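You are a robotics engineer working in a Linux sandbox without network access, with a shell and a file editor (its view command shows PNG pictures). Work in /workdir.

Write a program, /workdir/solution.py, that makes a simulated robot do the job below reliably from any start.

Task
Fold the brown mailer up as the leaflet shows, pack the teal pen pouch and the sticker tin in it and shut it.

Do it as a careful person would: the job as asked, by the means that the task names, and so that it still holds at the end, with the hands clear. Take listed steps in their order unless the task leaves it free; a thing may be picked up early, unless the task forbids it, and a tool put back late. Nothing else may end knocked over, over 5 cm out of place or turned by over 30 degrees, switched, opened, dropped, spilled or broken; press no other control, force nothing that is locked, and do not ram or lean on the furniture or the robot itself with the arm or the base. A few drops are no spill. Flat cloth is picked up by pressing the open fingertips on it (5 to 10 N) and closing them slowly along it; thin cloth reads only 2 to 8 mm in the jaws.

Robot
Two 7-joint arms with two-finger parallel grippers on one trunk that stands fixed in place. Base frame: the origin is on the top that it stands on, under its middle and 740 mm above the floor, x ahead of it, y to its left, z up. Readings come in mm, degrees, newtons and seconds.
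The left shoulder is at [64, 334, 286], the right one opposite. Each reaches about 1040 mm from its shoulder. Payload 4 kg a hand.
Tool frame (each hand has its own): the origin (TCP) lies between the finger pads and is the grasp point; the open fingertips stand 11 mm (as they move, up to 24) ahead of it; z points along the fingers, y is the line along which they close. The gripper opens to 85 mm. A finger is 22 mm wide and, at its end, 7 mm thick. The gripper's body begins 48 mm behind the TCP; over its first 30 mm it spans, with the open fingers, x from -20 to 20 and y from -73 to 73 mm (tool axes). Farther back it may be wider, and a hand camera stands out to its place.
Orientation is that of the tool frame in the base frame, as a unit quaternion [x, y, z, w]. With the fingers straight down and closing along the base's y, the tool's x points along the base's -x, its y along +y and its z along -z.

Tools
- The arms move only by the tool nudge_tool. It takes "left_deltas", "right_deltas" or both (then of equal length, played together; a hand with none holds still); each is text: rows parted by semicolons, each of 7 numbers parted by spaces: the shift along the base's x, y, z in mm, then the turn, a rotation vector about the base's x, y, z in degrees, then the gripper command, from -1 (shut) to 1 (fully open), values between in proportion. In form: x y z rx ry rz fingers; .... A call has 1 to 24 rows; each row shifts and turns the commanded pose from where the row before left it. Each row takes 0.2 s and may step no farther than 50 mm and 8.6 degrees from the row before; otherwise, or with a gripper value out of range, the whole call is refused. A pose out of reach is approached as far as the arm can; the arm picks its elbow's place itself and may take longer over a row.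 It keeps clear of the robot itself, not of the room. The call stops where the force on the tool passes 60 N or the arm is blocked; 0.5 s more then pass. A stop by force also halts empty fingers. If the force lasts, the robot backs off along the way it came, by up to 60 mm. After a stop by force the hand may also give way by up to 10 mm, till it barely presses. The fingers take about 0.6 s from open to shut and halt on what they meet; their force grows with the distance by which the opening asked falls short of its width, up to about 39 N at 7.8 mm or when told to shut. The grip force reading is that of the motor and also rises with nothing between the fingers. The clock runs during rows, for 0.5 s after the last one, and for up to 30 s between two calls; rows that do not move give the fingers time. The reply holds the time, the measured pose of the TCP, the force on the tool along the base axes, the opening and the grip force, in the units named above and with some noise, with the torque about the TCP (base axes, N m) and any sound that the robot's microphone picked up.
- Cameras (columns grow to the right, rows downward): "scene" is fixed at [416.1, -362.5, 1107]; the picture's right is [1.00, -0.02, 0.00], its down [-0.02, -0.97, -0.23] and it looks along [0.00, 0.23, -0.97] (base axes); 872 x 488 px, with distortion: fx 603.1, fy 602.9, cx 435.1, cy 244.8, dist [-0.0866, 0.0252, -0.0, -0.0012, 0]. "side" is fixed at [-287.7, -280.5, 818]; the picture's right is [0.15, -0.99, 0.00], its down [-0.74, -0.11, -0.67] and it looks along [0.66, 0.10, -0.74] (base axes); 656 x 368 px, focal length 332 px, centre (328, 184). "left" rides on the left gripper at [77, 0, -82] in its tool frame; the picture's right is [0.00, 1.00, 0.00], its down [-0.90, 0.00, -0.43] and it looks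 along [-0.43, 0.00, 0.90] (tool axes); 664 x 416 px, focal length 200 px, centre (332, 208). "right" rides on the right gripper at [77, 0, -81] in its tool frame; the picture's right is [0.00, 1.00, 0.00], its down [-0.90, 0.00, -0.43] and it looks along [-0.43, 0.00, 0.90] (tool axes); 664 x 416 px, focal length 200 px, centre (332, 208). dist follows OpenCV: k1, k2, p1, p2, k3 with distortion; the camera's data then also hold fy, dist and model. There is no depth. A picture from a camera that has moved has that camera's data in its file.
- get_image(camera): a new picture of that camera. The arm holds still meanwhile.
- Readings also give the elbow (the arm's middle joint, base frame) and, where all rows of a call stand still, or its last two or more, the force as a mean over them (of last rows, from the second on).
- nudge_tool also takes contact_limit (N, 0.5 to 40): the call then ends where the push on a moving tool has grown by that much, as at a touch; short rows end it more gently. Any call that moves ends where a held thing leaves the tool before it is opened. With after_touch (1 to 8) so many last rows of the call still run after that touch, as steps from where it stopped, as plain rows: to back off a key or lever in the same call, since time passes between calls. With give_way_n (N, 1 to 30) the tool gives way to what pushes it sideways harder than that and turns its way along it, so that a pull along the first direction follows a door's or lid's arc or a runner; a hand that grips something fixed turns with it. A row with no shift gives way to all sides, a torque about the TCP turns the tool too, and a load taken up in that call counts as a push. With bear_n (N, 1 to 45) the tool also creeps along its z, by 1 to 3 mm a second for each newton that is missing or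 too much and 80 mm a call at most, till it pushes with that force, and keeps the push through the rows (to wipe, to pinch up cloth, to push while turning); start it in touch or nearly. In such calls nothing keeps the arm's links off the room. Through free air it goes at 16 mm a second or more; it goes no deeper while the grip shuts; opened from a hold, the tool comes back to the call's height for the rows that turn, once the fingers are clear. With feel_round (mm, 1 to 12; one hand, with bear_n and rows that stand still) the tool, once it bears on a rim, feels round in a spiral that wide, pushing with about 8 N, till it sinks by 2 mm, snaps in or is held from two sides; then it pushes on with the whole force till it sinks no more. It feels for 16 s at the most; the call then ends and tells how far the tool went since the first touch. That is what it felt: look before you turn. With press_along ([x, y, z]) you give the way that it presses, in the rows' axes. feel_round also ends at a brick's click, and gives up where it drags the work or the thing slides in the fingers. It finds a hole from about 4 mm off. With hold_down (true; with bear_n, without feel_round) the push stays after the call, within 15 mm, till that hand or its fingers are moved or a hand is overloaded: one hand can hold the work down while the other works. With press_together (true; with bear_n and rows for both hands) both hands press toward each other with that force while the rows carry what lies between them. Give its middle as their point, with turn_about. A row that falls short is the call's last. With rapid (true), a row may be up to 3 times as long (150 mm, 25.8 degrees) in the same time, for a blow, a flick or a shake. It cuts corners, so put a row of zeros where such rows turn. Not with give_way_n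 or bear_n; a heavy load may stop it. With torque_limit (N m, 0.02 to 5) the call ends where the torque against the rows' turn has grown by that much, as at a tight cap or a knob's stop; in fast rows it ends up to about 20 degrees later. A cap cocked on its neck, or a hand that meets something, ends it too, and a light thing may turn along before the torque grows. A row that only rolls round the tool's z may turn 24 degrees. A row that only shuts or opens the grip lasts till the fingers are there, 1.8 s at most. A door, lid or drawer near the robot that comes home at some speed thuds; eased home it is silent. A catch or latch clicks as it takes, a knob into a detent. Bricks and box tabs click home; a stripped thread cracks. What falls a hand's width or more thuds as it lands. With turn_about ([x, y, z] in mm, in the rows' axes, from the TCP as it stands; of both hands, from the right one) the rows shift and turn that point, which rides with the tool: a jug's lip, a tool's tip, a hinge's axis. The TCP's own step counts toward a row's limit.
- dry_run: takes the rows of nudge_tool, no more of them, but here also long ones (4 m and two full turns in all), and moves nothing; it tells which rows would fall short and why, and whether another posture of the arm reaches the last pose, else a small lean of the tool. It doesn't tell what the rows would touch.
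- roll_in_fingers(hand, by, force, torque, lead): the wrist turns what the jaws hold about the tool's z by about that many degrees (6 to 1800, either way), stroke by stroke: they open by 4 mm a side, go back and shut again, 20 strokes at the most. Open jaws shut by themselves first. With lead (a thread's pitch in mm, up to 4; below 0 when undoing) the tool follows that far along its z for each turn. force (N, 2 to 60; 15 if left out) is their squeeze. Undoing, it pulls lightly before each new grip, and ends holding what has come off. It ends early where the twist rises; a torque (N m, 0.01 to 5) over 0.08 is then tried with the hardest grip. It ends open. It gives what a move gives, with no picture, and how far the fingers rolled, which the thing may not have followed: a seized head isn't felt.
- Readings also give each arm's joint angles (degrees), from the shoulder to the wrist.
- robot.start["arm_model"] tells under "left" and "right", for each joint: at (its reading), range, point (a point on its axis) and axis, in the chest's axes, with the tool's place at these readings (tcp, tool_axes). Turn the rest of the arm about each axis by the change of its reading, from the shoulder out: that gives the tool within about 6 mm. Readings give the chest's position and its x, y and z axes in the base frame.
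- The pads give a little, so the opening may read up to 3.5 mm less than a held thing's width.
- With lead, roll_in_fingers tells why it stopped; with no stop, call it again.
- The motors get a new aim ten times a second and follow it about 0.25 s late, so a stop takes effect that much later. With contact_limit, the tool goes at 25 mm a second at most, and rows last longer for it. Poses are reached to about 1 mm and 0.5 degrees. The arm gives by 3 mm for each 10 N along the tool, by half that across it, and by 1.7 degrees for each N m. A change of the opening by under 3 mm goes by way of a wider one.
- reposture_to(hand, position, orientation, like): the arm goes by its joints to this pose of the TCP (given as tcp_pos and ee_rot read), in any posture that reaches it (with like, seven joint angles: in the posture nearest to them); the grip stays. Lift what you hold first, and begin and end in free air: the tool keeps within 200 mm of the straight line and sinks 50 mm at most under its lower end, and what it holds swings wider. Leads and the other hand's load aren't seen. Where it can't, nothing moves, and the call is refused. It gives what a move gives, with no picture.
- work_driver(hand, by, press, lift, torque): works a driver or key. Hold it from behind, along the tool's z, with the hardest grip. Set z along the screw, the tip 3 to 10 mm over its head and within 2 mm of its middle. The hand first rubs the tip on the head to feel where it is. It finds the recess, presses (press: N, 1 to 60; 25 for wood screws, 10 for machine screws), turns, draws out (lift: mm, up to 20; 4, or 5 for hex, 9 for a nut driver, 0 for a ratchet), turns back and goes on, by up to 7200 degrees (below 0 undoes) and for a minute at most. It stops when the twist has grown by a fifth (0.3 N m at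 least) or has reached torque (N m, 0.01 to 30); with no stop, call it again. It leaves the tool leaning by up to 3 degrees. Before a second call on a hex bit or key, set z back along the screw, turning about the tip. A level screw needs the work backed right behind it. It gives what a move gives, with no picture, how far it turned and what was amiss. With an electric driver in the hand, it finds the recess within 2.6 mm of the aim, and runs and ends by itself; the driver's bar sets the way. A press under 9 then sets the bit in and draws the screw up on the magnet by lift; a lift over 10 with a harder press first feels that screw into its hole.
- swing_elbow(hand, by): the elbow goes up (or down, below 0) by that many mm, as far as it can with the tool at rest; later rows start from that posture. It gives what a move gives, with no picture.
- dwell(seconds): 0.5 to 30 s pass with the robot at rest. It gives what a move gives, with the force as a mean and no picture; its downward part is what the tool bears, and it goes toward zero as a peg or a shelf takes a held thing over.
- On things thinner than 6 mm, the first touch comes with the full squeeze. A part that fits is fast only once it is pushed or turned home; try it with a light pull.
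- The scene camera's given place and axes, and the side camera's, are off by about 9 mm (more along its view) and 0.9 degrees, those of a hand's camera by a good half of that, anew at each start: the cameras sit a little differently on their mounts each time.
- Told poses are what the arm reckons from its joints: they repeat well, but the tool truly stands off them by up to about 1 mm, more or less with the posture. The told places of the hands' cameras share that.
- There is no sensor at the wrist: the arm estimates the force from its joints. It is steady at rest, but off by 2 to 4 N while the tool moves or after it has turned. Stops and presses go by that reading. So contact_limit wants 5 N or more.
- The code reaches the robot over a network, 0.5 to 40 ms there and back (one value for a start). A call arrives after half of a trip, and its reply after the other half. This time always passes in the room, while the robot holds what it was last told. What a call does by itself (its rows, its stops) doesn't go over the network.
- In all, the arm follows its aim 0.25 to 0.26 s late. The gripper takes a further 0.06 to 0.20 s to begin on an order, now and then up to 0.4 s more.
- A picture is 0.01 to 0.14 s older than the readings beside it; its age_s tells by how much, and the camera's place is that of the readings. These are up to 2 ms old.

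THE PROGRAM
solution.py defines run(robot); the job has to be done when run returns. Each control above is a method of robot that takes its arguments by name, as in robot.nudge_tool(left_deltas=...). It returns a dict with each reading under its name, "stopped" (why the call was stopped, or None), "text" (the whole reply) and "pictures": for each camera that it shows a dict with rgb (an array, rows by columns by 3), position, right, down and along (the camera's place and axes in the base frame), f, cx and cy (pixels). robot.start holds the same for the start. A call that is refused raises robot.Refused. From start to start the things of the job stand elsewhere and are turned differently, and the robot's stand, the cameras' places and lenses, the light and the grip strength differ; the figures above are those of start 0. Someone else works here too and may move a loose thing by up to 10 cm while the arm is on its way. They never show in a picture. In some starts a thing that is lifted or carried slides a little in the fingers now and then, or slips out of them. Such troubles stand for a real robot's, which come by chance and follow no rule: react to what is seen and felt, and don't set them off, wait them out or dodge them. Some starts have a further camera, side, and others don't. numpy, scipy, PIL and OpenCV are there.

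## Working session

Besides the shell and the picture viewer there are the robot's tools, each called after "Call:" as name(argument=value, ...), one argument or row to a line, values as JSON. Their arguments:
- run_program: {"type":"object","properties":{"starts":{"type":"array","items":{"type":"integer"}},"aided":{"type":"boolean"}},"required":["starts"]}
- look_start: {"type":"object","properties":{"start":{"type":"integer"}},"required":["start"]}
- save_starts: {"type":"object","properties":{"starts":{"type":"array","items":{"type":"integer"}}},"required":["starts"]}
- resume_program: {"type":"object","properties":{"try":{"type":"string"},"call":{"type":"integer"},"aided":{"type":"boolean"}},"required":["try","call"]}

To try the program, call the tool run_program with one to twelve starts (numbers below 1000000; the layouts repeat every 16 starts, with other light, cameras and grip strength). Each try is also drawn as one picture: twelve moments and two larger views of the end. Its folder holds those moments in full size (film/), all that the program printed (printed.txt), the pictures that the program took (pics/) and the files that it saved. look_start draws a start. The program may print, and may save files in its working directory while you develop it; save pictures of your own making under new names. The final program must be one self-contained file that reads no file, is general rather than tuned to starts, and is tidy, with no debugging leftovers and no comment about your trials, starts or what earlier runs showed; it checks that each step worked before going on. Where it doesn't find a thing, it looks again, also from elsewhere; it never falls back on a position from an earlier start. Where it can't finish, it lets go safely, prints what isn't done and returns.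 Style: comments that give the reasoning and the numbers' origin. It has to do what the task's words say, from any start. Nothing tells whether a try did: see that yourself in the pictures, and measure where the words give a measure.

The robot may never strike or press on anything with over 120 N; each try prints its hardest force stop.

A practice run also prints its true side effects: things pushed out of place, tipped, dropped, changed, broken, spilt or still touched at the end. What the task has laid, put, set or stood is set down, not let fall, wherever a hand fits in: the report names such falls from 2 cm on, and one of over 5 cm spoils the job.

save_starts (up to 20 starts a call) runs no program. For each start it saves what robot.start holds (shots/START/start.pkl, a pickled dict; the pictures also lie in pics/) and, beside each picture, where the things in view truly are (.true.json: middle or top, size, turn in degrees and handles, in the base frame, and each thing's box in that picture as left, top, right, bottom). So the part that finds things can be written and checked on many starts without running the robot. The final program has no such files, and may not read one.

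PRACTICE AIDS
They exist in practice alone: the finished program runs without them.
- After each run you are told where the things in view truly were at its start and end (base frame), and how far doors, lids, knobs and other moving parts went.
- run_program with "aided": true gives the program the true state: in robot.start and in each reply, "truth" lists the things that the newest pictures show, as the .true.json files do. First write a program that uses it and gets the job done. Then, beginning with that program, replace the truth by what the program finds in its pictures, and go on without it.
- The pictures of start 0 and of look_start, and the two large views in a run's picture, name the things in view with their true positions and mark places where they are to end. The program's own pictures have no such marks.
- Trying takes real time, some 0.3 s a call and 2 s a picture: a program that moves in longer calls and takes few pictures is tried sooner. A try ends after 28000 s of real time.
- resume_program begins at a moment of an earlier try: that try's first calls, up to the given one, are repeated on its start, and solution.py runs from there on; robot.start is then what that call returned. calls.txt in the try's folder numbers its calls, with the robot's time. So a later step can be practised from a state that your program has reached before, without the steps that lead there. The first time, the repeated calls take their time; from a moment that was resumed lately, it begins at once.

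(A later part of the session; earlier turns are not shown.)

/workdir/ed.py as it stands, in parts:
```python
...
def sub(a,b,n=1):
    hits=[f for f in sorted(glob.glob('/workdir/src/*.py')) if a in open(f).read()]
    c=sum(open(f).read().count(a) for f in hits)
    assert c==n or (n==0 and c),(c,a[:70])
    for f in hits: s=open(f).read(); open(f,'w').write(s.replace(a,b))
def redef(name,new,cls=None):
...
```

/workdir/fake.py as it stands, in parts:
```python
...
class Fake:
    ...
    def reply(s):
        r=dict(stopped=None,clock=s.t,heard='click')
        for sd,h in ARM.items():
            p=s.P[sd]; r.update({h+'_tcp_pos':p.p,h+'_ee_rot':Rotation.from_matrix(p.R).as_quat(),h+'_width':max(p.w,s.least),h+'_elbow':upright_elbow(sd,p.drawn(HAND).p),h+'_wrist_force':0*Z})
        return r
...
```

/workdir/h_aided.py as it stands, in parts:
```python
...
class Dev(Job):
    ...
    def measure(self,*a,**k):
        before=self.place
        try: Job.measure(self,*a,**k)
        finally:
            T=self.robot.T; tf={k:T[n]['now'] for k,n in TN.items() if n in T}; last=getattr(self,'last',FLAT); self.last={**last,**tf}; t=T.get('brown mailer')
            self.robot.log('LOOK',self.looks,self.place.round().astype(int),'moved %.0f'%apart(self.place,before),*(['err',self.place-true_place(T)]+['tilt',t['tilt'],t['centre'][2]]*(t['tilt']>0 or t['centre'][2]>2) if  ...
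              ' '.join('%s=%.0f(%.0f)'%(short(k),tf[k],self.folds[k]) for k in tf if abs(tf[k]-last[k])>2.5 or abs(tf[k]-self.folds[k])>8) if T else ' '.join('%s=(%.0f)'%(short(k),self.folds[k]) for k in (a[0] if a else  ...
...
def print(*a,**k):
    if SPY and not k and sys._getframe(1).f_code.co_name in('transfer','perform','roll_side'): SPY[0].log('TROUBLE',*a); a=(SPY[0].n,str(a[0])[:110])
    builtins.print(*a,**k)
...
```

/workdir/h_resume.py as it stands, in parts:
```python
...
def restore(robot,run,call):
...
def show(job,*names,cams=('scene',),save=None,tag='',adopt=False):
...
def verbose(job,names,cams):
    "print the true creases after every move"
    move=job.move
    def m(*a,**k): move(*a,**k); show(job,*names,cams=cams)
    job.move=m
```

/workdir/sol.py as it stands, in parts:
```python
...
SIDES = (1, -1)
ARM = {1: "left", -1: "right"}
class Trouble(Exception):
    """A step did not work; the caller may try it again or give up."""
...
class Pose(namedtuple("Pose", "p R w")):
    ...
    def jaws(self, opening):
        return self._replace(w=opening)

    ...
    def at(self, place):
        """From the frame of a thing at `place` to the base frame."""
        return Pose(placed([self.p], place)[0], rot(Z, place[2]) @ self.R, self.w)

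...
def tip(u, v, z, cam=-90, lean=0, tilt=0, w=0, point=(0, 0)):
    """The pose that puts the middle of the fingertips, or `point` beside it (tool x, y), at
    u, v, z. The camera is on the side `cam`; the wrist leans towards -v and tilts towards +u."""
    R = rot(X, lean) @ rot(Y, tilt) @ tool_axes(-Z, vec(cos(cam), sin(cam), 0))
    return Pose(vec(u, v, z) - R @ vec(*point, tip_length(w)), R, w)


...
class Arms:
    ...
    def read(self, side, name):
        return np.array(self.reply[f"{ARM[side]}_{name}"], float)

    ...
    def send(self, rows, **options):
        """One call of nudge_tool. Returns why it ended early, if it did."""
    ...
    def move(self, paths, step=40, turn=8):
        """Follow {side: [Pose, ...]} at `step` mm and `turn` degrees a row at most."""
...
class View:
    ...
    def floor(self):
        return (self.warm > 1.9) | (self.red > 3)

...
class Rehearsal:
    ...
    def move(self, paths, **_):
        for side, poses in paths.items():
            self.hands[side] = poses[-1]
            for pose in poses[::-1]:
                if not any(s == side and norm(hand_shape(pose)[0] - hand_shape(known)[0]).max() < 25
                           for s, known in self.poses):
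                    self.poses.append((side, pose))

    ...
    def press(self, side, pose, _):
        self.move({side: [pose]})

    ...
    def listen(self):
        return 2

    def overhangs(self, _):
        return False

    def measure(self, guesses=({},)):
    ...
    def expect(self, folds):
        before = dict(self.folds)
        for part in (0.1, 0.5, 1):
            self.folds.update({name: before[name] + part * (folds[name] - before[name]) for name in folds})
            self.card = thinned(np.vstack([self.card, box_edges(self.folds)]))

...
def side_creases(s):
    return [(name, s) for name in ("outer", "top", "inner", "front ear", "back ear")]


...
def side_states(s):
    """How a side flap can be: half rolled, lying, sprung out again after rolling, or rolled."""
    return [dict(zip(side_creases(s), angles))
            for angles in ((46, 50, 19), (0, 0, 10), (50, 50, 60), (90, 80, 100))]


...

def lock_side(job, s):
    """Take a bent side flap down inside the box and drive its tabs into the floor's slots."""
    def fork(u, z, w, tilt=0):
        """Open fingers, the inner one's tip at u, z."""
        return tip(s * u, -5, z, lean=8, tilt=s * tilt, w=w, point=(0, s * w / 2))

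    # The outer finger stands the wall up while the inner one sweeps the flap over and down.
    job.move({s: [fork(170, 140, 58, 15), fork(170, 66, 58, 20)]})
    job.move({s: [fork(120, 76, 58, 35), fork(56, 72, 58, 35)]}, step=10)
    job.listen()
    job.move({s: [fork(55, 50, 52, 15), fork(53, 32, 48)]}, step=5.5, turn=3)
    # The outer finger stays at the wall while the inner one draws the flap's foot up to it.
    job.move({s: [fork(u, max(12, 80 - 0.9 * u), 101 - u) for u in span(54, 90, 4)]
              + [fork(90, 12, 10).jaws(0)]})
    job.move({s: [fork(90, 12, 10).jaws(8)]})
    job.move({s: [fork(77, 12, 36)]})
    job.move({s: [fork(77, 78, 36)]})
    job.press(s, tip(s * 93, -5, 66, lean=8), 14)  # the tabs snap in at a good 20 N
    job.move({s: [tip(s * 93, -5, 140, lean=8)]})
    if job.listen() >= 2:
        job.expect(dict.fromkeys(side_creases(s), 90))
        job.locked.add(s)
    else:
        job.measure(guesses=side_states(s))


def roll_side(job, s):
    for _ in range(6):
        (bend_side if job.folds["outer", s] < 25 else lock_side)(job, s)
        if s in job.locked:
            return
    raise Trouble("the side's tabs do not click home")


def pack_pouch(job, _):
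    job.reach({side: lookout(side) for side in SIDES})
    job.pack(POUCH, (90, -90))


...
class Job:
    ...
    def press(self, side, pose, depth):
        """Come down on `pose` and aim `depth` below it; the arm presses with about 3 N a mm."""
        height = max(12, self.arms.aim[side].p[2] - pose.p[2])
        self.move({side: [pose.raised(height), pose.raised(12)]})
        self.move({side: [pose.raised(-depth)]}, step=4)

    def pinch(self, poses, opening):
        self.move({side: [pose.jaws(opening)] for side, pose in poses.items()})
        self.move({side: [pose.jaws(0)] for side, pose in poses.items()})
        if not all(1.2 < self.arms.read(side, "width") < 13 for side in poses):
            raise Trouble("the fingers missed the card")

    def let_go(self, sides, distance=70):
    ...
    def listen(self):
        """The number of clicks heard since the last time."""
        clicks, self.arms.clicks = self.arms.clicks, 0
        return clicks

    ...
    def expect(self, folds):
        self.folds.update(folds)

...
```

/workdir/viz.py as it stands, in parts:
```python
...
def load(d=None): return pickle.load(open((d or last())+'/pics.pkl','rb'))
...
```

```bash
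cd /workdir && cat > x.py <<'E'
def run(robot):
    job=restore(robot,'040_start11',279); s=1
    names=side_creases(s)+['front','back']
    import pickle
    job.place=pickle.load(open('/workdir/runs/040_start11/look37.pkl','rb'))['place']
    def fork(u, z, w, tilt=0):
        return tip(s * u, -5, z, lean=8, tilt=s * tilt, w=w, point=(0, s * w / 2))
    C=('scene','right','left')
    show(job,*names,cams=C,save=0)
    job.move({s: [fork(170, 140, 58, 15), fork(170, 66, 58, 20)]})
    for k,p in enumerate([fork(120, 76, 58, 35),fork(90, 74, 58, 35), fork(56, 72, 58, 35),fork(55, 61, 55, 25),fork(55, 50, 52, 15), fork(53, 32, 48)]):
        job.move({s:[p]},step=10 if k<3 else 5.5,turn=8 if k<3 else 3)
        show(job,*names,cams=C,save=k+1)
E
./mk h_aided.py h_resume.py x.py
```

```text
(no output)
```

Call:
resume_program(
  try="040_start11",
  call=279,
  aided=true,
)

```text
start 11: the program ran to its end; ended at 474 s after 28 calls; force stops 0; side effects: order box right side is still touched; order box right roll is still touched; order box right inner is still touched; order box left side is still touched; order box left inner is still touched; picture: runs/043_start11/film.png
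truly, at the start (base frame, mm): brown mailer middle [254.0, -154.0, 2.0], turned 115.0 degrees; teal pen pouch middle [228.0, -517.0, 11.0], turned -48.0 degrees; brown mailer inside top [250.0, -155.0, 3.0], turned 115.0 degrees; sticker tin middle [145.0, 171.0, 9.0], turned 133.0 degrees; brown mailer front wall middle [333.0, -117.0, 2.0], turned to 0.0 degrees (shut 90.0, open 0.0); brown mailer right front ear middle [282.0, -8.0, 2.0], turned to -0.0 degrees (shut 90.0, open 0.0); brown mailer left front ear middle [382.0, -226.0, 2.0], turned to -0.0 degrees (shut 90.0, open 0.0); brown mailer right outer wall middle [199.0, -36.0, 2.0], turned to -0.0 degrees (shut 90.0, open 0.0); brown mailer right wall top middle [184.0, -4.0, 2.0], turned to 0.0 degrees (shut 90.0, open 0.0); brown mailer right inner wall middle [170.0, 27.0, 2.0], turned to 0.0 degrees (shut 90.0, open 0.0); brown mailer left outer wall middle [308.0, -272.0, 2.0], turned to -0.0 degrees (shut 90.0, open 0.0); brown mailer back wall middle [173.0, -191.0, 2.0], turned to -0.0 degrees (shut 90.0, open 0.0); brown mailer right back ear middle [125.0, -81.0, 2.0], turned to 0.0 degrees (shut 90.0, open 0.0); brown mailer left wall top middle [323.0, -303.0, 2.0], turned to 0.0 degrees (shut 90.0, open 0.0); brown mailer left inner wall middle [337.0, -334.0, 2.0], turned to 0.0 degrees (shut 90.0, open 0.0); brown mailer left back ear middle [225.0, -299.0, 2.0], turned to 0.0 degrees (shut 90.0, open 0.0)
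truly, at the end (base frame, mm): brown mailer middle [325.0, -161.0, 2.0], turned 99.0 degrees; teal pen pouch middle [228.0, -517.0, 11.0], turned -48.0 degrees; brown mailer inside top [321.0, -162.0, 3.0], turned 99.0 degrees; sticker tin middle [325.0, -575.0, 9.0], turned -165.0 degrees; brown mailer right inner wall middle [313.0, -90.0, 59.0], turned to 112.3 degrees (shut 90.0, open 0.0); brown mailer left wall top middle [340.0, -255.0, 64.0], turned to 92.9 degrees (shut 90.0, open 0.0); brown mailer left outer wall middle [340.0, -258.0, 33.0], turned to 90.3 degrees (shut 90.0, open 0.0); brown mailer left inner wall middle [339.0, -252.0, 33.0], turned to 87.5 degrees (shut 90.0, open 0.0); brown mailer right wall top middle [309.0, -62.0, 68.0], turned to 3.7 degrees (shut 90.0, open 0.0); brown mailer left front ear middle [371.0, -250.0, 32.0], turned to 89.8 degrees (shut 90.0, open 0.0); brown mailer right outer wall middle [309.0, -63.0, 33.0], turned to 88.0 degrees (shut 90.0, open 0.0); brown mailer right front ear middle [341.0, -62.0, 32.0], turned to 89.4 degrees (shut 90.0, open 0.0); brown mailer right back ear middle [277.0, -87.0, 31.0], turned to 123.7 degrees (shut 90.0, open 0.0); brown mailer right lid wing middle [253.0, -61.0, 120.0], turned to -0.6 degrees (shut 90.0, open 0.0); brown mailer left lid wing middle [289.0, -279.0, 120.0], turned to 0.1 degrees (shut 90.0, open 0.0); brown mailer front wall middle [381.0, -152.0, 33.0], turned to 89.4 degrees (shut 90.0, open 0.0)
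truly, parts that move: brown mailer front wall turns from 90 (shut) to 0 (open) degrees: 0 at the start, 0 to 89.5 on the way, 89.4 at the end; brown mailer right front ear turns from 90 (shut) to 0 (open) degrees: -0 at the start, -0 to 90 on the way, 89.4 at the end; brown mailer left front ear turns from 90 (shut) to 0 (open) degrees: -0 at the start, -0 to 90 on the way, 89.8 at the end; brown mailer right outer wall turns from 90 (shut) to 0 (open) degrees: -0 at the start, -0 to 90.4 on the way, 88 at the end; brown mailer right wall top turns from 90 (shut) to 0 (open) degrees: 0 at the start, 0 to 92 on the way, 3.7 at the end; brown mailer right inner wall turns from 90 (shut) to 0 (open) degrees: 0 at the start, 0 to 112.3 on the way, 112.3 at the end; brown mailer left outer wall turns from 90 (shut) to 0 (open) degrees: -0 at the start, -0 to 90.4 on the way, 90.3 at the end; brown mailer back wall turns from 90 (shut) to 0 (open) degrees: -0 at the start, -0 to 84.9 on the way, 84.8 at the end
282  o+=? t+=52 i+=46 fe+=? be+=? front=90 back=85 
287  o+=50 t+=52 i+=46 fe+=89 be+=86 front=? back=? l*[144 -3 59] F[-3 -3 1] w58 r[-93 -6 29] F[-0 -4 7] w10
291  o+=62 t+=57 i+=49 fe+=89 be+=86 front=? back=? l*[113 -3 57] F[-2 -1 0] w58 r[-93 -6 29] F[0 -4 11] w10
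295  o+=86 t+=52 i+=46 fe+=89 be+=89 front=? back=? l*[80 -2 55] F[0 -3 0] w58 r[-93 -6 29] F[0 -3 11] w10
299  o+=69 t+=29 i+=86 fe+=89 be+=86 front=? back=? l*[85 -3 49] F[6 -2 0] w61 r[-96 -6 29] F[-6 -2 8] w10
303  o+=78 t+=11 i+=106 fe+=89 be+=103 front=? back=? l*[80 -6 46] F[-1 -4 2] w59 r[-96 -6 29] F[-4 -1 10] w10
307  o+=88 t+=4 i+=112 fe+=89 be+=124 front=89 back=? l*[73 -4 40] F[-4 0 9] w58 r[-95 -6 29] F[-3 -2 9] w10
```

```bash
cd /workdir && python3 -c "
import cv2,numpy as np
d='runs/043_start11/'
ims=[cv2.imread(d+'x%d_%s.png'%(k,c)) for k in (2,3,4) for c in ('left',)]
ims=[cv2.resize(i[100:350,210:450],None,fx=2,fy=2) for i in ims]
cv2.imwrite('v/a.png',np.hstack(ims))"
```

```text
(no output)
```

View /workdir/v/a.png

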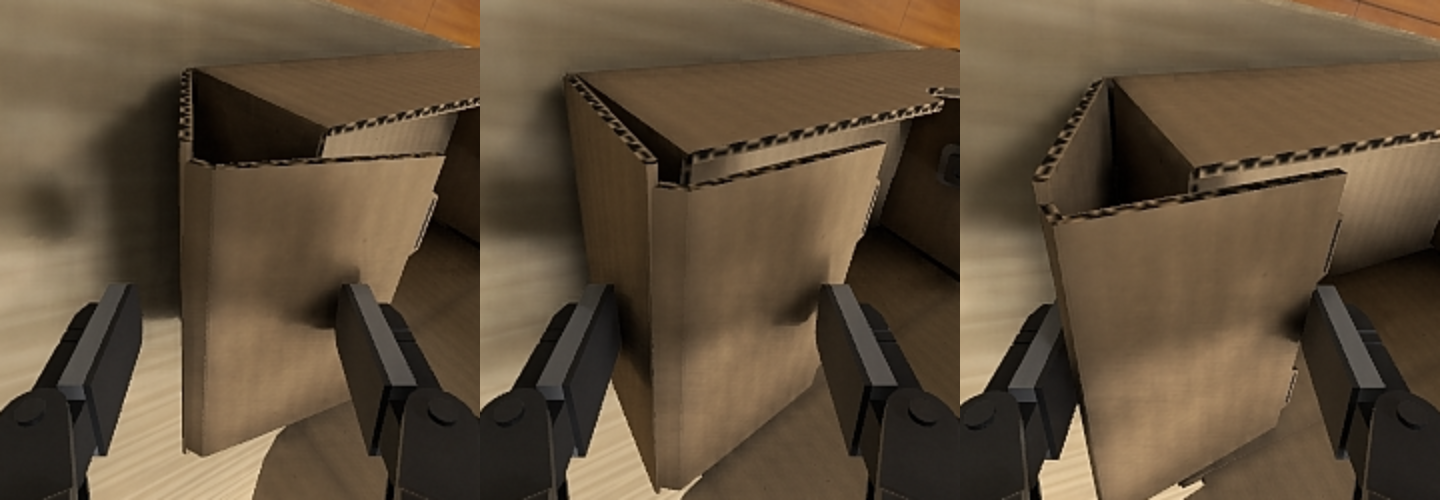

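```bash
cd /workdir && cat > x.py <<'E'
def run(robot):
    job=restore(robot,'040_start11',279); s=1
    names=side_creases(s)
    import pickle
    job.place=pickle.load(open('/workdir/runs/040_start11/look37.pkl','rb'))['place']
    def fork(u, z, w, tilt=0):
        return tip(s * u, -5, z, lean=8, tilt=s * tilt, w=w, point=(0, s * w / 2))
    C=('left',)
    job.move({s: [fork(170, 140, 58, 15), fork(170, 66, 58, 20)]})
    job.move({s: [fork(120, 76, 58, 35), fork(56, 72, 58, 35)]}, step=10)
    rows=job.arms.rows({s:[p.at(job.place) for p in [fork(55, 50, 52, 15), fork(53, 32, 48)]]},5.5,3)
    for k,r in enumerate(rows):
        job.arms.send([r]); show(job,*names,cams=C,save=k+1)
E
./mk h_aided.py h_resume.py x.py
```

```text
(no output)
```

Call:
resume_program(
  try="040_start11",
  call=279,
  aided=true,
)

```text
start 11: the program ran to its end; ended at 479 s after 26 calls; force stops 0; side effects: order box right side is still touched; order box right inner is still touched; order box left side is still touched; order box left inner is still touched; picture: runs/044_start11/film.png
truly, at the start (base frame, mm): brown mailer middle [254.0, -154.0, 2.0], turned 115.0 degrees; teal pen pouch middle [228.0, -517.0, 11.0], turned -48.0 degrees; brown mailer inside top [250.0, -155.0, 3.0], turned 115.0 degrees; sticker tin middle [145.0, 171.0, 9.0], turned 133.0 degrees; brown mailer front wall middle [333.0, -117.0, 2.0], turned to 0.0 degrees (shut 90.0, open 0.0); brown mailer right front ear middle [282.0, -8.0, 2.0], turned to -0.0 degrees (shut 90.0, open 0.0); brown mailer left front ear middle [382.0, -226.0, 2.0], turned to -0.0 degrees (shut 90.0, open 0.0); brown mailer right outer wall middle [199.0, -36.0, 2.0], turned to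 -0.0 degrees (shut 90.0, open 0.0); brown mailer right wall top middle [184.0, -4.0, 2.0], turned to 0.0 degrees (shut 90.0, open 0.0); brown mailer right inner wall middle [170.0, 27.0, 2.0], turned to 0.0 degrees (shut 90.0, open 0.0); brown mailer left outer wall middle [308.0, -272.0, 2.0], turned to -0.0 degrees (shut 90.0, open 0.0); brown mailer back wall middle [173.0, -191.0, 2.0], turned to -0.0 degrees (shut 90.0, open 0.0); brown mailer right back ear middle [125.0, -81.0, 2.0], turned to 0.0 degrees (shut 90.0, open 0.0); brown mailer left wall top middle [323.0, -303.0, 2.0], turned to 0.0 degrees (shut 90.0, open 0.0); brown mailer left inner wall middle [337.0, -334.0, 2.0], turned to 0.0 degrees (shut 90.0, open 0.0); brown mailer left back ear middle [225.0, -299.0, 2.0], turned to 0.0 degrees (shut 90.0, open 0.0)
truly, at the end (base frame, mm): brown mailer middle [323.0, -161.0, 2.0], turned 100.0 degrees; teal pen pouch middle [228.0, -517.0, 11.0], turned -48.0 degrees; brown mailer inside top [319.0, -161.0, 3.0], turned 100.0 degrees; sticker tin middle [325.0, -575.0, 9.0], turned -165.0 degrees; brown mailer right inner wall middle [311.0, -92.0, 46.0], turned to 63.3 degrees (shut 90.0, open 0.0); brown mailer left wall top middle [339.0, -254.0, 64.0], turned to 93.0 degrees (shut 90.0, open 0.0); brown mailer left outer wall middle [340.0, -258.0, 33.0], turned to 90.0 degrees (shut 90.0, open 0.0); brown mailer left inner wall middle [339.0, -251.0, 33.0], turned to 87.5 degrees (shut 90.0, open 0.0); brown mailer right wall top middle [307.0, -67.0, 66.0], turned to 70.1 degrees (shut 90.0, open 0.0); brown mailer right outer wall middle [306.0, -64.0, 33.0], turned to 89.6 degrees (shut 90.0, open 0.0); brown mailer left front ear middle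 [371.0, -249.0, 32.0], turned to 89.6 degrees (shut 90.0, open 0.0); brown mailer right front ear middle [338.0, -62.0, 32.0], turned to 89.5 degrees (shut 90.0, open 0.0); brown mailer left back ear middle [306.0, -260.0, 34.0], turned to 89.6 degrees (shut 90.0, open 0.0); brown mailer right back ear middle [273.0, -73.0, 34.0], turned to 89.5 degrees (shut 90.0, open 0.0); brown mailer front wall middle [379.0, -151.0, 33.0], turned to 89.4 degrees (shut 90.0, open 0.0); brown mailer left lid wing middle [275.0, -281.0, 119.0], turned to 0.1 degrees (shut 90.0, open 0.0)
truly, parts that move: brown mailer front wall turns from 90 (shut) to 0 (open) degrees: 0 at the start, 0 to 89.5 on the way, 89.4 at the end; brown mailer right front ear turns from 90 (shut) to 0 (open) degrees: -0 at the start, -0 to 89.5 on the way, 89.5 at the end; brown mailer left front ear turns from 90 (shut) to 0 (open) degrees: -0 at the start, -0 to 89.6 on the way, 89.6 at the end; brown mailer right outer wall turns from 90 (shut) to 0 (open) degrees: -0 at the start, -0 to 89.9 on the way, 89.6 at the end; brown mailer right wall top turns from 90 (shut) to 0 (open) degrees: 0 at the start, 0 to 70.1 on the way, 70.1 at the end; brown mailer right inner wall turns from 90 (shut) to 0 (open) degrees: 0 at the start, 0 to 63.3 on the way, 63.3 at the end; brown mailer left outer wall turns from 90 (shut) to 0 (open) degrees: -0 at the start, -0 to 90 on the way, 90 at the end; brown mailer back wall turns from 90 (shut) to 0 (open) degrees: -0 at the start, -0 to 84.8 on the way, 84.8 at the end
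283  o+=87 t+=53 i+=47 fe+=89 be+=89 l*[80 -3 53] F[-1 -2 0] w53 r[-94 -6 29] F[-0 -4 9] w10
285  o+=87 t+=55 i+=48 fe+=89 be+=89 l*[80 -3 51] F[-0 -3 0] w53 r[-93 -6 29] F[-0 -3 9] w10
287  o+=86 t+=57 i+=50 fe+=89 be+=89 l*[80 -3 49] F[-2 -2 -0] w53 r[-94 -6 29] F[0 -3 9] w10
289  o+=85 t+=59 i+=51 fe+=89 be+=89 l*[80 -3 48] F[-2 -2 -0] w53 r[-94 -6 29] F[0 -3 8] w10
291  o+=84 t+=61 i+=53 fe+=89 be+=89 l*[80 -4 46] F[-0 -2 -0] w53 r[-94 -6 29] F[-0 -4 10] w10
293  o+=83 t+=63 i+=54 fe+=89 be+=88 l*[80 -4 44] F[-2 -2 1] w53 r[-94 -6 29] F[-0 -2 7] w10
295  o+=82 t+=65 i+=56 fe+=89 be+=88 l*[81 -4 42] F[-1 -3 1] w53 r[-94 -6 29] F[-0 -1 9] w10
297  o+=87 t+=66 i+=58 fe+=89 be+=89 l*[80 -4 40] F[-2 -3 1] w47 r[-94 -6 29] F[-1 -2 9] w10
299  o+=86 t+=68 i+=60 fe+=89 be+=89 l*[80 -4 38] F[-1 -3 -1] w48 r[-94 -6 29] F[-1 -0 11] w10
301  o+=88 t+=68 i+=61 fe+=89 be+=89 l*[79 -5 36] F[-1 -3 0] w48 r[-94 -6 29] F[-1 -1 5] w10
303  o+=90 t+=70 i+=61 fe+=90 be+=90 l*[78 -5 34] F[-2 -3 1] w48 r[-94 -6 29] F[-1 -1 13] w10
305  o+=90 t+=70 i+=63 fe+=90 be+=90 l*[78 -5 31] F[-2 -2 -0] w48 r[-94 -6 28] F[-0 0 11] w10
```

```bash
cd /workdir && python3 - <<'E'
s=open('x.py').read()
s=s[:s.index('    for k,r in enumerate(rows)')]+'''    show(job,*names,cams=C)
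    t=job.arms.reply['clock']
    job.arms.send(rows); show(job,*names,cams=C,save=1); print(len(rows),job.arms.reply['clock']-t, job.arms.reply['left_joint angles'])
'''
open('x.py','w').write(s)
E
./mk h_aided.py h_resume.py x.py; sed -n '278,286p' runs/040_start11/calls.txt | cut -c1-700
```

```text
278 461.1 s get_image
279 461.1 s get_image
280 463.5 s nudge_tool
281 466.4 s nudge_tool
282 469.9 s nudge_tool
283 472.5 s nudge_tool
284 473.7 s nudge_tool
285 474.5 s nudge_tool
286 475.6 s nudge_tool
```

Call:
resume_program(
  try="040_start11",
  call=279,
  aided=true,
)

```text
start 11: the program ran to its end; ended at 469 s after 5 calls; force stops 0; side effects: order box right side is still touched; order box right inner is still touched; order box left side is still touched; order box left inner is still touched; picture: runs/045_start11/film.png
truly, at the start (base frame, mm): brown mailer middle [254.0, -154.0, 2.0], turned 115.0 degrees; teal pen pouch middle [228.0, -517.0, 11.0], turned -48.0 degrees; brown mailer inside top [250.0, -155.0, 3.0], turned 115.0 degrees; sticker tin middle [145.0, 171.0, 9.0], turned 133.0 degrees; brown mailer front wall middle [333.0, -117.0, 2.0], turned to 0.0 degrees (shut 90.0, open 0.0); brown mailer right front ear middle [282.0, -8.0, 2.0], turned to -0.0 degrees (shut 90.0, open 0.0); brown mailer left front ear middle [382.0, -226.0, 2.0], turned to -0.0 degrees (shut 90.0, open 0.0); brown mailer right outer wall middle [199.0, -36.0, 2.0], turned to -0.0 degrees (shut 90.0, open 0.0); brown mailer right wall top middle [184.0, -4.0, 2.0], turned to 0.0 degrees (shut 90.0, open 0.0); brown mailer right inner wall middle [170.0, 27.0, 2.0], turned to 0.0 degrees (shut 90.0, open 0.0); brown mailer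 left outer wall middle [308.0, -272.0, 2.0], turned to -0.0 degrees (shut 90.0, open 0.0); brown mailer back wall middle [173.0, -191.0, 2.0], turned to -0.0 degrees (shut 90.0, open 0.0); brown mailer right back ear middle [125.0, -81.0, 2.0], turned to 0.0 degrees (shut 90.0, open 0.0); brown mailer left wall top middle [323.0, -303.0, 2.0], turned to 0.0 degrees (shut 90.0, open 0.0); brown mailer left inner wall middle [337.0, -334.0, 2.0], turned to 0.0 degrees (shut 90.0, open 0.0); brown mailer left back ear middle [225.0, -299.0, 2.0], turned to 0.0 degrees (shut 90.0, open 0.0)
truly, at the end (base frame, mm): brown mailer middle [324.0, -160.0, 2.0], turned 100.0 degrees; teal pen pouch middle [228.0, -517.0, 11.0], turned -48.0 degrees; brown mailer inside top [320.0, -161.0, 3.0], turned 100.0 degrees; sticker tin middle [325.0, -575.0, 9.0], turned -165.0 degrees; brown mailer right inner wall middle [312.0, -92.0, 46.0], turned to 61.9 degrees (shut 90.0, open 0.0); brown mailer left wall top middle [340.0, -254.0, 64.0], turned to 93.0 degrees (shut 90.0, open 0.0); brown mailer left outer wall middle [340.0, -257.0, 33.0], turned to 90.0 degrees (shut 90.0, open 0.0); brown mailer left inner wall middle [339.0, -251.0, 33.0], turned to 87.5 degrees (shut 90.0, open 0.0); brown mailer right wall top middle [308.0, -66.0, 66.0], turned to 70.8 degrees (shut 90.0, open 0.0); brown mailer right outer wall middle [307.0, -63.0, 33.0], turned to 89.4 degrees (shut 90.0, open 0.0); brown mailer left front ear middle [371.0, -249.0, 32.0], turned to 89.6 degrees (shut 90.0, open 0.0); brown mailer right front ear middle [339.0, -61.0, 32.0], turned to 89.5 degrees (shut 90.0, open 0.0); brown mailer left back ear middle [306.0, -260.0, 34.0], turned to 89.6 degrees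 (shut 90.0, open 0.0); brown mailer right back ear middle [274.0, -73.0, 34.0], turned to 89.4 degrees (shut 90.0, open 0.0); brown mailer front wall middle [380.0, -151.0, 33.0], turned to 89.5 degrees (shut 90.0, open 0.0); brown mailer left lid wing middle [276.0, -281.0, 119.0], turned to 0.1 degrees (shut 90.0, open 0.0)
truly, parts that move: brown mailer front wall turns from 90 (shut) to 0 (open) degrees: 0 at the start, 0 to 89.5 on the way, 89.5 at the end; brown mailer right front ear turns from 90 (shut) to 0 (open) degrees: -0 at the start, -0 to 89.5 on the way, 89.5 at the end; brown mailer left front ear turns from 90 (shut) to 0 (open) degrees: -0 at the start, -0 to 89.6 on the way, 89.6 at the end; brown mailer right outer wall turns from 90 (shut) to 0 (open) degrees: -0 at the start, -0 to 89.4 on the way, 89.4 at the end; brown mailer right wall top turns from 90 (shut) to 0 (open) degrees: 0 at the start, 0 to 70.8 on the way, 70.8 at the end; brown mailer right inner wall turns from 90 (shut) to 0 (open) degrees: 0 at the start, 0 to 61.9 on the way, 61.9 at the end; brown mailer left outer wall turns from 90 (shut) to 0 (open) degrees: -0 at the start, -0 to 90 on the way, 90 at the end; brown mailer back wall turns from 90 (shut) to 0 (open) degrees: -0 at the start, -0 to 84.8 on the way, 84.8 at the end
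282  o+=86 t+=52 i+=46 fe+=89 be+=89 l*[80 -2 55] F[-1 -2 0] w58 r[-93 -6 29] F[-1 -3 8] w10
284  o+=89 t+=71 i+=62 fe+=90 be+=89 l*[78 -5 32] F[-3 -1 -0] w49 r[-94 -6 29] F[-0 -1 11] w10
12 3.099999999999966 [54.0, 44.0, 1.0, 92.9, -10.8, 47.5, -55.1]
```

```bash
cd /workdir && cat ed.py | head -40; python3 - <<'E'
from ed import *
redef('lock_side','''
def lock_side(job, s):
    """Take a bent side flap down inside the box and drive its tabs into the floor's slots."""
    def fork(z, w, tilt=0, out=0):
        """Open fingers, the outer one's tip at height z and `out` from the upright wall."""
        return tip(s * (100 + out), -5, z, lean=8, tilt=s * tilt, w=w, point=(0, -s * w / 2))

    def draw(*steps):
        """One call a step, since the fingers may lag behind the arm by half a second."""
        for z, w in steps:
            job.move({s: [fork(z, w)]})

    # The outer finger stands the wall up while the inner one sweeps the flap over and down.
    job.move({s: [fork(125, 46, 15, 110), fork(48, 46, 20, 110)]})
    job.move({s: [fork(50, 46, 35, 58), fork(46, 46, 35)]}, step=10)
    job.move({s: [fork(40, 46, 17), fork(37, 46)]}, step=5.5, turn=3)
    job.listen()
    draw((31, 41), (24, 36), (17, 31))
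    # The tabs stand 2 mm proud, so the flap has to rise as they pass over the floor. The fingers
    # rise with it; else their friction jams it.
    for _ in range(4):
        draw((11, 27), (12.5, 23), (14, 19), (15, 14))
        job.move({s: [fork(14, 10).jaws(0)]})
        if job.pinches(s):
            break
    drawn_up = job.pinches(s)
    job.move({s: [fork(12, 10).jaws(0), fork(12, 10).jaws(8)]})
    job.move({s: [fork(12, 36, out=13)]})
    job.move({s: [fork(78, 36, out=13)]})
    if drawn_up:
        job.press(s, tip(s * 93, -5, 66, lean=8), 14)  # the tabs snap in at a good 20 N
    job.move({s: [tip(s * 93, -5, 140, lean=8)]})
    if job.listen() >= 2:
        job.expect(dict.fromkeys(side_creases(s), 90))
        job.locked.add(s)
    else:
        job.measure(guesses=side_states(s))
''')
sub('''        if not all(1.2 < self.arms.read(side, "width") < 13 for side in poses):
            raise Trouble("the fingers missed the card")
''','''        if not all(map(self.pinches, poses)):
            raise Trouble("the fingers missed the card")

    def pinches(self, side):
        """Whether the fingers are shut on card: one layer reads 3 mm, a rolled side 10."""
        return 1.2 < self.arms.read(side, "width") < 13
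''')
sub('''    def overhangs(self, _):
        return False
''','''    def pinches(self, _):
        return True

    def overhangs(self, _):
        return False
''')
E
cat > x.py <<'E'
def run(robot):
    job=restore(robot,RUN,CALL)
    import pickle
    L=[pickle.load(open(f,'rb')) for f in sorted(glob.glob('/workdir/runs/%s/look*.pkl'%RUN))]
    L=[l for l in L if l['n']>CALL][0]; job.place=L['place']; job.folds=L['folds']
    job.locked={s for s in SIDES if job.folds['inner',s]==90}-{S}
    verbose(job,side_creases(S)[:3],(ARM[S],))
    lock_side(job,S); print(job.locked)
E
echo "RUN,CALL,S='040_start11',279,1" > y.py; ./mk h_aided.py h_resume.py x.py y.py
```

```text
import glob
def sub(a,b,n=1):
    hits=[f for f in sorted(glob.glob('/workdir/src/*.py')) if a in open(f).read()]
    c=sum(open(f).read().count(a) for f in hits)
    assert c==n or (n==0 and c),(c,a[:70])
    for f in hits: s=open(f).read(); open(f,'w').write(s.replace(a,b))
def redef(name,new,cls=None):
    "replace (or delete) a top-level def/class, or a method of cls"
    import ast
    for f in sorted(glob.glob('/workdir/src/*.py')):
        s=open(f).read(); body=ast.parse(s).body
        if cls: body=[m for c in body if getattr(c,'name',0)==cls for m in c.body]
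        for n in body:
            if getattr(n,'name',0)==name:
                L=s.split('\n'); a=min([n.lineno]+[d.lineno for d in n.decorator_list])-1; b=n.end_lineno
                if not new.strip(): b+=1 if cls else 2
                open(f,'w').write('\n'.join(L[:a]+(new.strip('\n').split('\n') if new.strip() else [])+L[b:])); return
    raise KeyError(name)
```

Call:
resume_program(
  try="040_start11",
  call=279,
  aided=true,
)

```text
start 11: the program ran to its end; ended at 488 s after 36 calls; force stops 0; side effects: order box left side is still touched; order box left inner is still touched; picture: runs/046_start11/film.png
truly, at the start (base frame, mm): brown mailer middle [254.0, -154.0, 2.0], turned 115.0 degrees; teal pen pouch middle [228.0, -517.0, 11.0], turned -48.0 degrees; brown mailer inside top [250.0, -155.0, 3.0], turned 115.0 degrees; sticker tin middle [145.0, 171.0, 9.0], turned 133.0 degrees; brown mailer front wall middle [333.0, -117.0, 2.0], turned to 0.0 degrees (shut 90.0, open 0.0); brown mailer right front ear middle [282.0, -8.0, 2.0], turned to -0.0 degrees (shut 90.0, open 0.0); brown mailer left front ear middle [382.0, -226.0, 2.0], turned to -0.0 degrees (shut 90.0, open 0.0); brown mailer right outer wall middle [199.0, -36.0, 2.0], turned to -0.0 degrees (shut 90.0, open 0.0); brown mailer right wall top middle [184.0, -4.0, 2.0], turned to 0.0 degrees (shut 90.0, open 0.0); brown mailer right inner wall middle [170.0, 27.0, 2.0], turned to 0.0 degrees (shut 90.0, open 0.0); brown mailer left outer wall middle [308.0, -272.0, 2.0], turned to -0.0 degrees (shut 90.0, open 0.0); brown mailer back wall middle [173.0, -191.0, 2.0], turned to -0.0 degrees (shut 90.0, open 0.0); brown mailer right back ear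 middle [125.0, -81.0, 2.0], turned to 0.0 degrees (shut 90.0, open 0.0); brown mailer left wall top middle [323.0, -303.0, 2.0], turned to 0.0 degrees (shut 90.0, open 0.0); brown mailer left inner wall middle [337.0, -334.0, 2.0], turned to 0.0 degrees (shut 90.0, open 0.0); brown mailer left back ear middle [225.0, -299.0, 2.0], turned to 0.0 degrees (shut 90.0, open 0.0)
truly, at the end (base frame, mm): brown mailer middle [324.0, -160.0, 2.0], turned 100.0 degrees; teal pen pouch middle [228.0, -517.0, 11.0], turned -48.0 degrees; brown mailer inside top [320.0, -160.0, 3.0], turned 100.0 degrees; sticker tin middle [325.0, -575.0, 9.0], turned -165.0 degrees; brown mailer left wall top middle [340.0, -253.0, 64.0], turned to 92.8 degrees (shut 90.0, open 0.0); brown mailer left outer wall middle [341.0, -257.0, 33.0], turned to 90.0 degrees (shut 90.0, open 0.0); brown mailer left inner wall middle [340.0, -250.0, 33.0], turned to 87.6 degrees (shut 90.0, open 0.0); brown mailer left front ear middle [371.0, -248.0, 32.0], turned to 89.6 degrees (shut 90.0, open 0.0); brown mailer left back ear middle [306.0, -259.0, 34.0], turned to 89.6 degrees (shut 90.0, open 0.0); brown mailer right lid wing middle [238.0, -63.0, 119.0], turned to 0.1 degrees (shut 90.0, open 0.0); brown mailer right wall top middle [307.0, -66.0, 64.0], turned to 91.9 degrees (shut 90.0, open 0.0); brown mailer left lid wing middle [276.0, -280.0, 119.0], turned to 0.1 degrees (shut 90.0, open 0.0); brown mailer front wall middle [380.0, -150.0, 33.0], turned to 89.4 degrees (shut 90.0, open 0.0); brown mailer back wall middle [265.0, -170.0, 33.0], turned to 84.7 degrees (shut 90.0, open 0.0); brown mailer lid middle [257.0, -171.0, 119.0], turned to -0.5 degrees (shut 90.0, open 0.0); brown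 mailer tuck flap middle [249.0, -173.0, 201.0], turned to -0.0 degrees (shut 90.0, open 0.0)
truly, parts that move: brown mailer front wall turns from 90 (shut) to 0 (open) degrees: 0 at the start, 0 to 89.5 on the way, 89.4 at the end; brown mailer right front ear turns from 90 (shut) to 0 (open) degrees: -0 at the start, -0 to 90 on the way, 90 at the end; brown mailer left front ear turns from 90 (shut) to 0 (open) degrees: -0 at the start, -0 to 90 on the way, 89.6 at the end; brown mailer right outer wall turns from 90 (shut) to 0 (open) degrees: -0 at the start, -0 to 90.4 on the way, 90.4 at the end; brown mailer right wall top turns from 90 (shut) to 0 (open) degrees: 0 at the start, 0 to 92.5 on the way, 91.9 at the end; brown mailer right inner wall turns from 90 (shut) to 0 (open) degrees: 0 at the start, 0 to 109 on the way, 87.8 at the end; brown mailer left outer wall turns from 90 (shut) to 0 (open) degrees: -0 at the start, -0 to 90.4 on the way, 90 at the end; brown mailer back wall turns from 90 (shut) to 0 (open) degrees: -0 at the start, -0 to 84.8 on the way, 84.7 at the end
281  o+=50 t+=52 i+=46 l*[189 -6 56] F[-2 -2 -0] w46 r[-93 -6 29] F[-0 -3 10] w10
283  o+=90 t+=52 i+=46 l*[82 -7 59] F[-1 -1 1] w46 r[-93 -6 29] F[-1 -4 8] w10
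285  o+=90 t+=70 i+=60 l*[78 -6 37] F[-0 -2 3] w47 r[-94 -6 29] F[-0 -1 13] w10
287  o+=90 t+=74 i+=64 l*[81 -6 31] F[-3 -3 1] w42 r[-94 -6 29] F[-0 -2 9] w10
290  o+=90 t+=78 i+=69 l*[83 -6 24] F[-1 -3 -0] w37 r*[-94 -6 29] F[-2 -2 2] w10
292  o+=90 t+=83 i+=73 l*[86 -6 18] F[-0 -2 4] w30 r[-94 -6 29] F[-4 -1 1] w10
295  o+=90 t+=86 i+=76 l*[87 -6 13] F[-0 -2 2] w28 r*[-94 -6 29] F[-2 -1 1] w10
297  o+=90 t+=77 i+=91 l*[90 -5 13] F[2 -3 1] w20 r[-96 -6 29] F[-5 -1 2] w10
299  o+=89 t+=81 i+=87 l*[91 -5 14] F[0 -2 -1] w21 r[-94 -6 29] F[-3 -0 0] w10
301  o+=89 t+=76 i+=95 l*[93 -5 15] F[-2 -3 -2] w18 r[-94 -6 29] F[-1 -1 -0] w10
303  o+=90 t+=71 i+=109 l*[96 -6 15] F[0 -2 -0] w10 r[-94 -6 29] F[-4 -1 0] w10
305  o+=90 t+=77 i+=103 l*[97 -5 13] F[-1 -3 2] w10 r[-94 -6 29] F[-4 -1 0] w10
307  o+=90 t+=77 i+=102 l*[95 -5 12] F[-4 -2 1] w36 r[-93 -7 29] F[-0 -0 -0] w10
309  o+=90 t+=77 i+=102 l*[94 -5 79] F[-3 -3 -1] w36 r[-93 -7 29] F[-0 -1 0] w10
311  o+=90 t+=77 i+=102 l*[93 -5 79] F[-3 -3 0] w0 r[-93 -7 29] F[-0 -0 0] w10
313  o+=90 t+=92 i+=88 l*[91 -6 64] F[-1 -0 22] w0 r[-93 -7 29] F[1 -1 -1] w10 | heard: click, click
315  o+=? t+=92 i+=? l*[93 -6 141] F[-3 -2 -1] w0 r[-93 -7 29] F[1 -1 -0] w10
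{1, -1}
```

```bash
cd /workdir && sed -i 's/^    verbose(job,side_creases(S)/    job.arms.aim[-S]=job.arms.aim[-S].raised(-3)\n    verbose(job,side_creases(S)/' x.py && echo "RUN,CALL,S='040_start11',266,1" > y.py; ./mk h_aided.py h_resume.py x.py y.py; W=150 ./lg 040 9 376 412
```

```text
376 632s perform>fold_wings l[130 -138 133] F[0 0 3] w0 r*[-30 10 175] F[3 0 -1] w0
LOOK 50 [ 320 -170  101] moved 7 err [-2.1 -1.2  0.9] back=88(88) lid=58(56) tuck=29(30) w+=88(91) w-=88(89)
===== shut the lid
PLAN -1[ 319 -170  101]
380 636s go>travel l[126 -143 134] F[0 1 3] w0 r*[-10 -22 181] F[2 0 0] w50
381 642s go>travel l*[131 73 152] F[2 -1 2] w0 r[-10 -22 181] F[3 0 0] w50
382 646s go>travel l*[14 84 170] F[2 1 1] w80 r[-10 -22 181] F[2 0 0] w50
LOOK 51 [ 322 -169  100] moved 5 err [0.8 0.3 0.2] 
386 647s perform>shut_lid l*[14 85 39] F[1 2 2] w80 r[-11 -19 181] F[2 0 1] w50
387 648s perform>shut_lid l*[14 73 39] F[1 3 -0] w80 r[-11 -19 181] F[2 0 1] w50
388 652s perform>shut_lid l[15 75 40] F[1 6 -0] w80 r*[-10 -18 112] F[1 -4 1] w42
389 654s perform>shut_lid l[14 78 40] F[1 9 -1] w80 r*[-11 -30 93] F[1 -7 7] w42
390 656s perform>shut_lid l[15 72 40] F[2 0 -0] w80 r*[-9 -48 83] F[3 0 1] w66
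391 658s perform>shut_lid l[14 72 40] F[2 -0 -1] w80 r*[-10 -52 65] F[3 0 8] w66
392 659s perform>shut_lid l*[14 89 39] F[1 -1 1] w80 r*[-10 -51 123] F[3 0 -1] w66
393 660s perform>shut_lid l*[15 89 130] F[3 -0 1] w80 r[-10 -51 122] F[3 0 -1] w66
394 664s go>travel l[15 89 130] F[2 -0 1] w80 r*[-141 -10 130] F[4 1 -1] w0
395 669s go>travel l*[136 -7 130] F[3 1 3] w0 r[-140 -10 130] F[4 1 -1] w0
396 670s go>travel l*[140 -11 131] F[3 2 1] w0 r[-140 -10 130] F[4 1 -1] w0
LOOK 52 [ 322 -169  100] moved 0 err [1.1 1.3 0.1] 
TROUBLE shut the lid: the box does not look as it should
400 678s recover>let_go l*[140 -11 131] F[2 2 2] w24 r*[-140 -10 130] F[4 1 -1] w24
401 679s recover>let_go l*[141 -17 200] F[2 1 0] w24 r*[-140 -15 201] F[4 -1 -2] w24
402 682s go>travel l*[412 -133 391] F[2 3 2] w85 r[-140 -15 200] F[4 -0 -1] w24
403 685s go>travel l[412 -133 391] F[2 2 4] w85 r*[-100 -41 389] F[4 -1 -1] w85
LOOK 53 [ 320 -171  100] moved 3 err [-1.2 -0.9  0.1] front=91(93) lid=64(64) tuck=44(44) w-=88(100)
===== shut the lid
PLAN -1[ 320 -170  100]
410 702s go>travel l[413 -136 391] F[3 3 3] w85 r*[-11 -37 163] F[2 0 -1] w50
411 708s go>travel l*[14 84 170] F[3 0 2] w80 r[-11 -36 163] F[1 0 -0] w50
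LOOK 55 [ 322 -170  100] moved 4 err [ 1.   0.3 -0.5] w-=88(98)
```

Call:
resume_program(
  try="040_start11",
  call=266,
  aided=true,
)

```text
start 11: the program ran to its end; ended at 469 s after 36 calls; force stops 0; side effects: order box left side is still touched; order box left inner is still touched; picture: runs/047_start11/film.png
truly, at the start (base frame, mm): brown mailer middle [254.0, -154.0, 2.0], turned 115.0 degrees; teal pen pouch middle [228.0, -517.0, 11.0], turned -48.0 degrees; brown mailer inside top [250.0, -155.0, 3.0], turned 115.0 degrees; sticker tin middle [145.0, 171.0, 9.0], turned 133.0 degrees; brown mailer front wall middle [333.0, -117.0, 2.0], turned to 0.0 degrees (shut 90.0, open 0.0); brown mailer right front ear middle [282.0, -8.0, 2.0], turned to -0.0 degrees (shut 90.0, open 0.0); brown mailer left front ear middle [382.0, -226.0, 2.0], turned to -0.0 degrees (shut 90.0, open 0.0); brown mailer right outer wall middle [199.0, -36.0, 2.0], turned to -0.0 degrees (shut 90.0, open 0.0); brown mailer right wall top middle [184.0, -4.0, 2.0], turned to 0.0 degrees (shut 90.0, open 0.0); brown mailer right inner wall middle [170.0, 27.0, 2.0], turned to 0.0 degrees (shut 90.0, open 0.0); brown mailer left outer wall middle [308.0, -272.0, 2.0], turned to -0.0 degrees (shut 90.0, open 0.0); brown mailer back wall middle [173.0, -191.0, 2.0], turned to -0.0 degrees (shut 90.0, open 0.0); brown mailer right back ear middle [125.0, -81.0, 2.0], turned to 0.0 degrees (shut 90.0, open 0.0); brown mailer left wall top middle [323.0, -303.0, 2.0], turned to 0.0 degrees (shut 90.0, open 0.0); brown mailer left inner wall middle [337.0, -334.0, 2.0], turned to 0.0 degrees (shut 90.0, open 0.0); brown mailer left back ear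 middle [225.0, -299.0, 2.0], turned to 0.0 degrees (shut 90.0, open 0.0)
truly, at the end (base frame, mm): brown mailer middle [325.0, -162.0, 2.0], turned 100.0 degrees; teal pen pouch middle [228.0, -517.0, 11.0], turned -48.0 degrees; brown mailer inside top [321.0, -162.0, 3.0], turned 100.0 degrees; sticker tin middle [325.0, -575.0, 9.0], turned -165.0 degrees; brown mailer left wall top middle [341.0, -255.0, 64.0], turned to 92.9 degrees (shut 90.0, open 0.0); brown mailer left outer wall middle [341.0, -258.0, 33.0], turned to 90.3 degrees (shut 90.0, open 0.0); brown mailer left inner wall middle [340.0, -252.0, 33.0], turned to 87.5 degrees (shut 90.0, open 0.0); brown mailer left front ear middle [372.0, -250.0, 32.0], turned to 89.8 degrees (shut 90.0, open 0.0); brown mailer left back ear middle [307.0, -261.0, 34.0], turned to 89.8 degrees (shut 90.0, open 0.0); brown mailer right lid wing middle [239.0, -64.0, 119.0], turned to 0.1 degrees (shut 90.0, open 0.0); brown mailer right wall top middle [308.0, -68.0, 64.0], turned to 91.9 degrees (shut 90.0, open 0.0); brown mailer left lid wing middle [276.0, -282.0, 119.0], turned to 0.1 degrees (shut 90.0, open 0.0); brown mailer front wall middle [381.0, -152.0, 33.0], turned to 89.5 degrees (shut 90.0, open 0.0); brown mailer back wall middle [266.0, -172.0, 33.0], turned to 84.7 degrees (shut 90.0, open 0.0); brown mailer lid middle [258.0, -173.0, 119.0], turned to -0.5 degrees (shut 90.0, open 0.0); brown mailer tuck flap middle [249.0, -175.0, 201.0], turned to -0.0 degrees (shut 90.0, open 0.0)
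truly, parts that move: brown mailer front wall turns from 90 (shut) to 0 (open) degrees: 0 at the start, 0 to 89.5 on the way, 89.5 at the end; brown mailer right front ear turns from 90 (shut) to 0 (open) degrees: -0 at the start, -0 to 90.2 on the way, 90.2 at the end; brown mailer left front ear turns from 90 (shut) to 0 (open) degrees: -0 at the start, -0 to 90 on the way, 89.8 at the end; brown mailer right outer wall turns from 90 (shut) to 0 (open) degrees: -0 at the start, -0 to 90.5 on the way, 90.5 at the end; brown mailer right wall top turns from 90 (shut) to 0 (open) degrees: 0 at the start, 0 to 93.6 on the way, 91.9 at the end; brown mailer right inner wall turns from 90 (shut) to 0 (open) degrees: 0 at the start, 0 to 110 on the way, 87.4 at the end; brown mailer left outer wall turns from 90 (shut) to 0 (open) degrees: -0 at the start, -0 to 90.4 on the way, 90.3 at the end; brown mailer back wall turns from 90 (shut) to 0 (open) degrees: -0 at the start, -0 to 84.7 on the way, 84.7 at the end
268  o+=45 t+=46 i+=19 l*[189 -7 55] F[-2 -2 0] w46 r[-93 -6 29] F[-1 -3 9] w10
270  o+=90 t+=64 i+=24 l*[82 -7 57] F[-1 -2 1] w46 r[-93 -6 29] F[-0 -3 14] w10
272  o+=90 t+=92 i+=35 l*[78 -7 37] F[0 -1 3] w47 r[-93 -6 29] F[-0 -3 14] w10
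275  o+=90 t+=93 i+=42 l*[81 -6 32] F[0 -5 4] w42 r*[-93 -7 29] F[0 -3 9] w10
278  o+=90 t+=94 i+=50 l*[83 -6 27] F[-2 -4 3] w38 r*[-94 -7 29] F[2 -2 9] w10
280  o+=90 t+=93 i+=58 l*[84 -6 19] F[-3 -3 2] w34 r[-94 -7 29] F[1 -2 12] w10
282  o+=90 t+=94 i+=68 l*[88 -5 15] F[0 -3 6] w27 r[-94 -7 29] F[0 -2 8] w10
284  o+=89 t+=90 i+=73 l*[88 -4 12] F[-3 -2 -0] w26 r[-94 -7 29] F[-0 -2 10] w10
286  o+=89 t+=84 i+=83 l*[90 -5 14] F[-4 -2 -1] w22 r[-94 -7 29] F[-2 -4 10] w10
288  o+=89 t+=74 i+=98 l*[93 -5 15] F[-3 -3 -1] w17 r[-94 -7 29] F[-1 -3 10] w10
290  o+=90 t+=70 i+=110 l*[96 -5 14] F[-1 -4 -1] w10 r[-94 -7 29] F[-1 -3 9] w10
292  o+=90 t+=78 i+=102 l*[96 -5 12] F[0 -4 2] w10 r[-94 -7 29] F[-1 -4 10] w10
294  o+=90 t+=78 i+=101 l*[95 -5 13] F[-3 -4 -0] w36 r[-94 -7 29] F[-1 -4 7] w10
296  o+=90 t+=78 i+=101 l*[95 -5 79] F[-3 -3 -0] w36 r[-94 -7 29] F[-1 -3 6] w10
298  o+=90 t+=78 i+=101 l*[93 -5 78] F[-3 -2 -0] w0 r[-94 -7 29] F[-1 -4 7] w10
300  o+=90 t+=93 i+=87 l*[92 -5 66] F[5 1 27] w0 r[-94 -7 29] F[-1 -3 10] w10 | heard: click, click
302  o+=? t+=92 i+=? l*[93 -5 141] F[-4 -3 -1] w0 r[-94 -7 29] F[-0 -3 12] w10
{1, -1}
```

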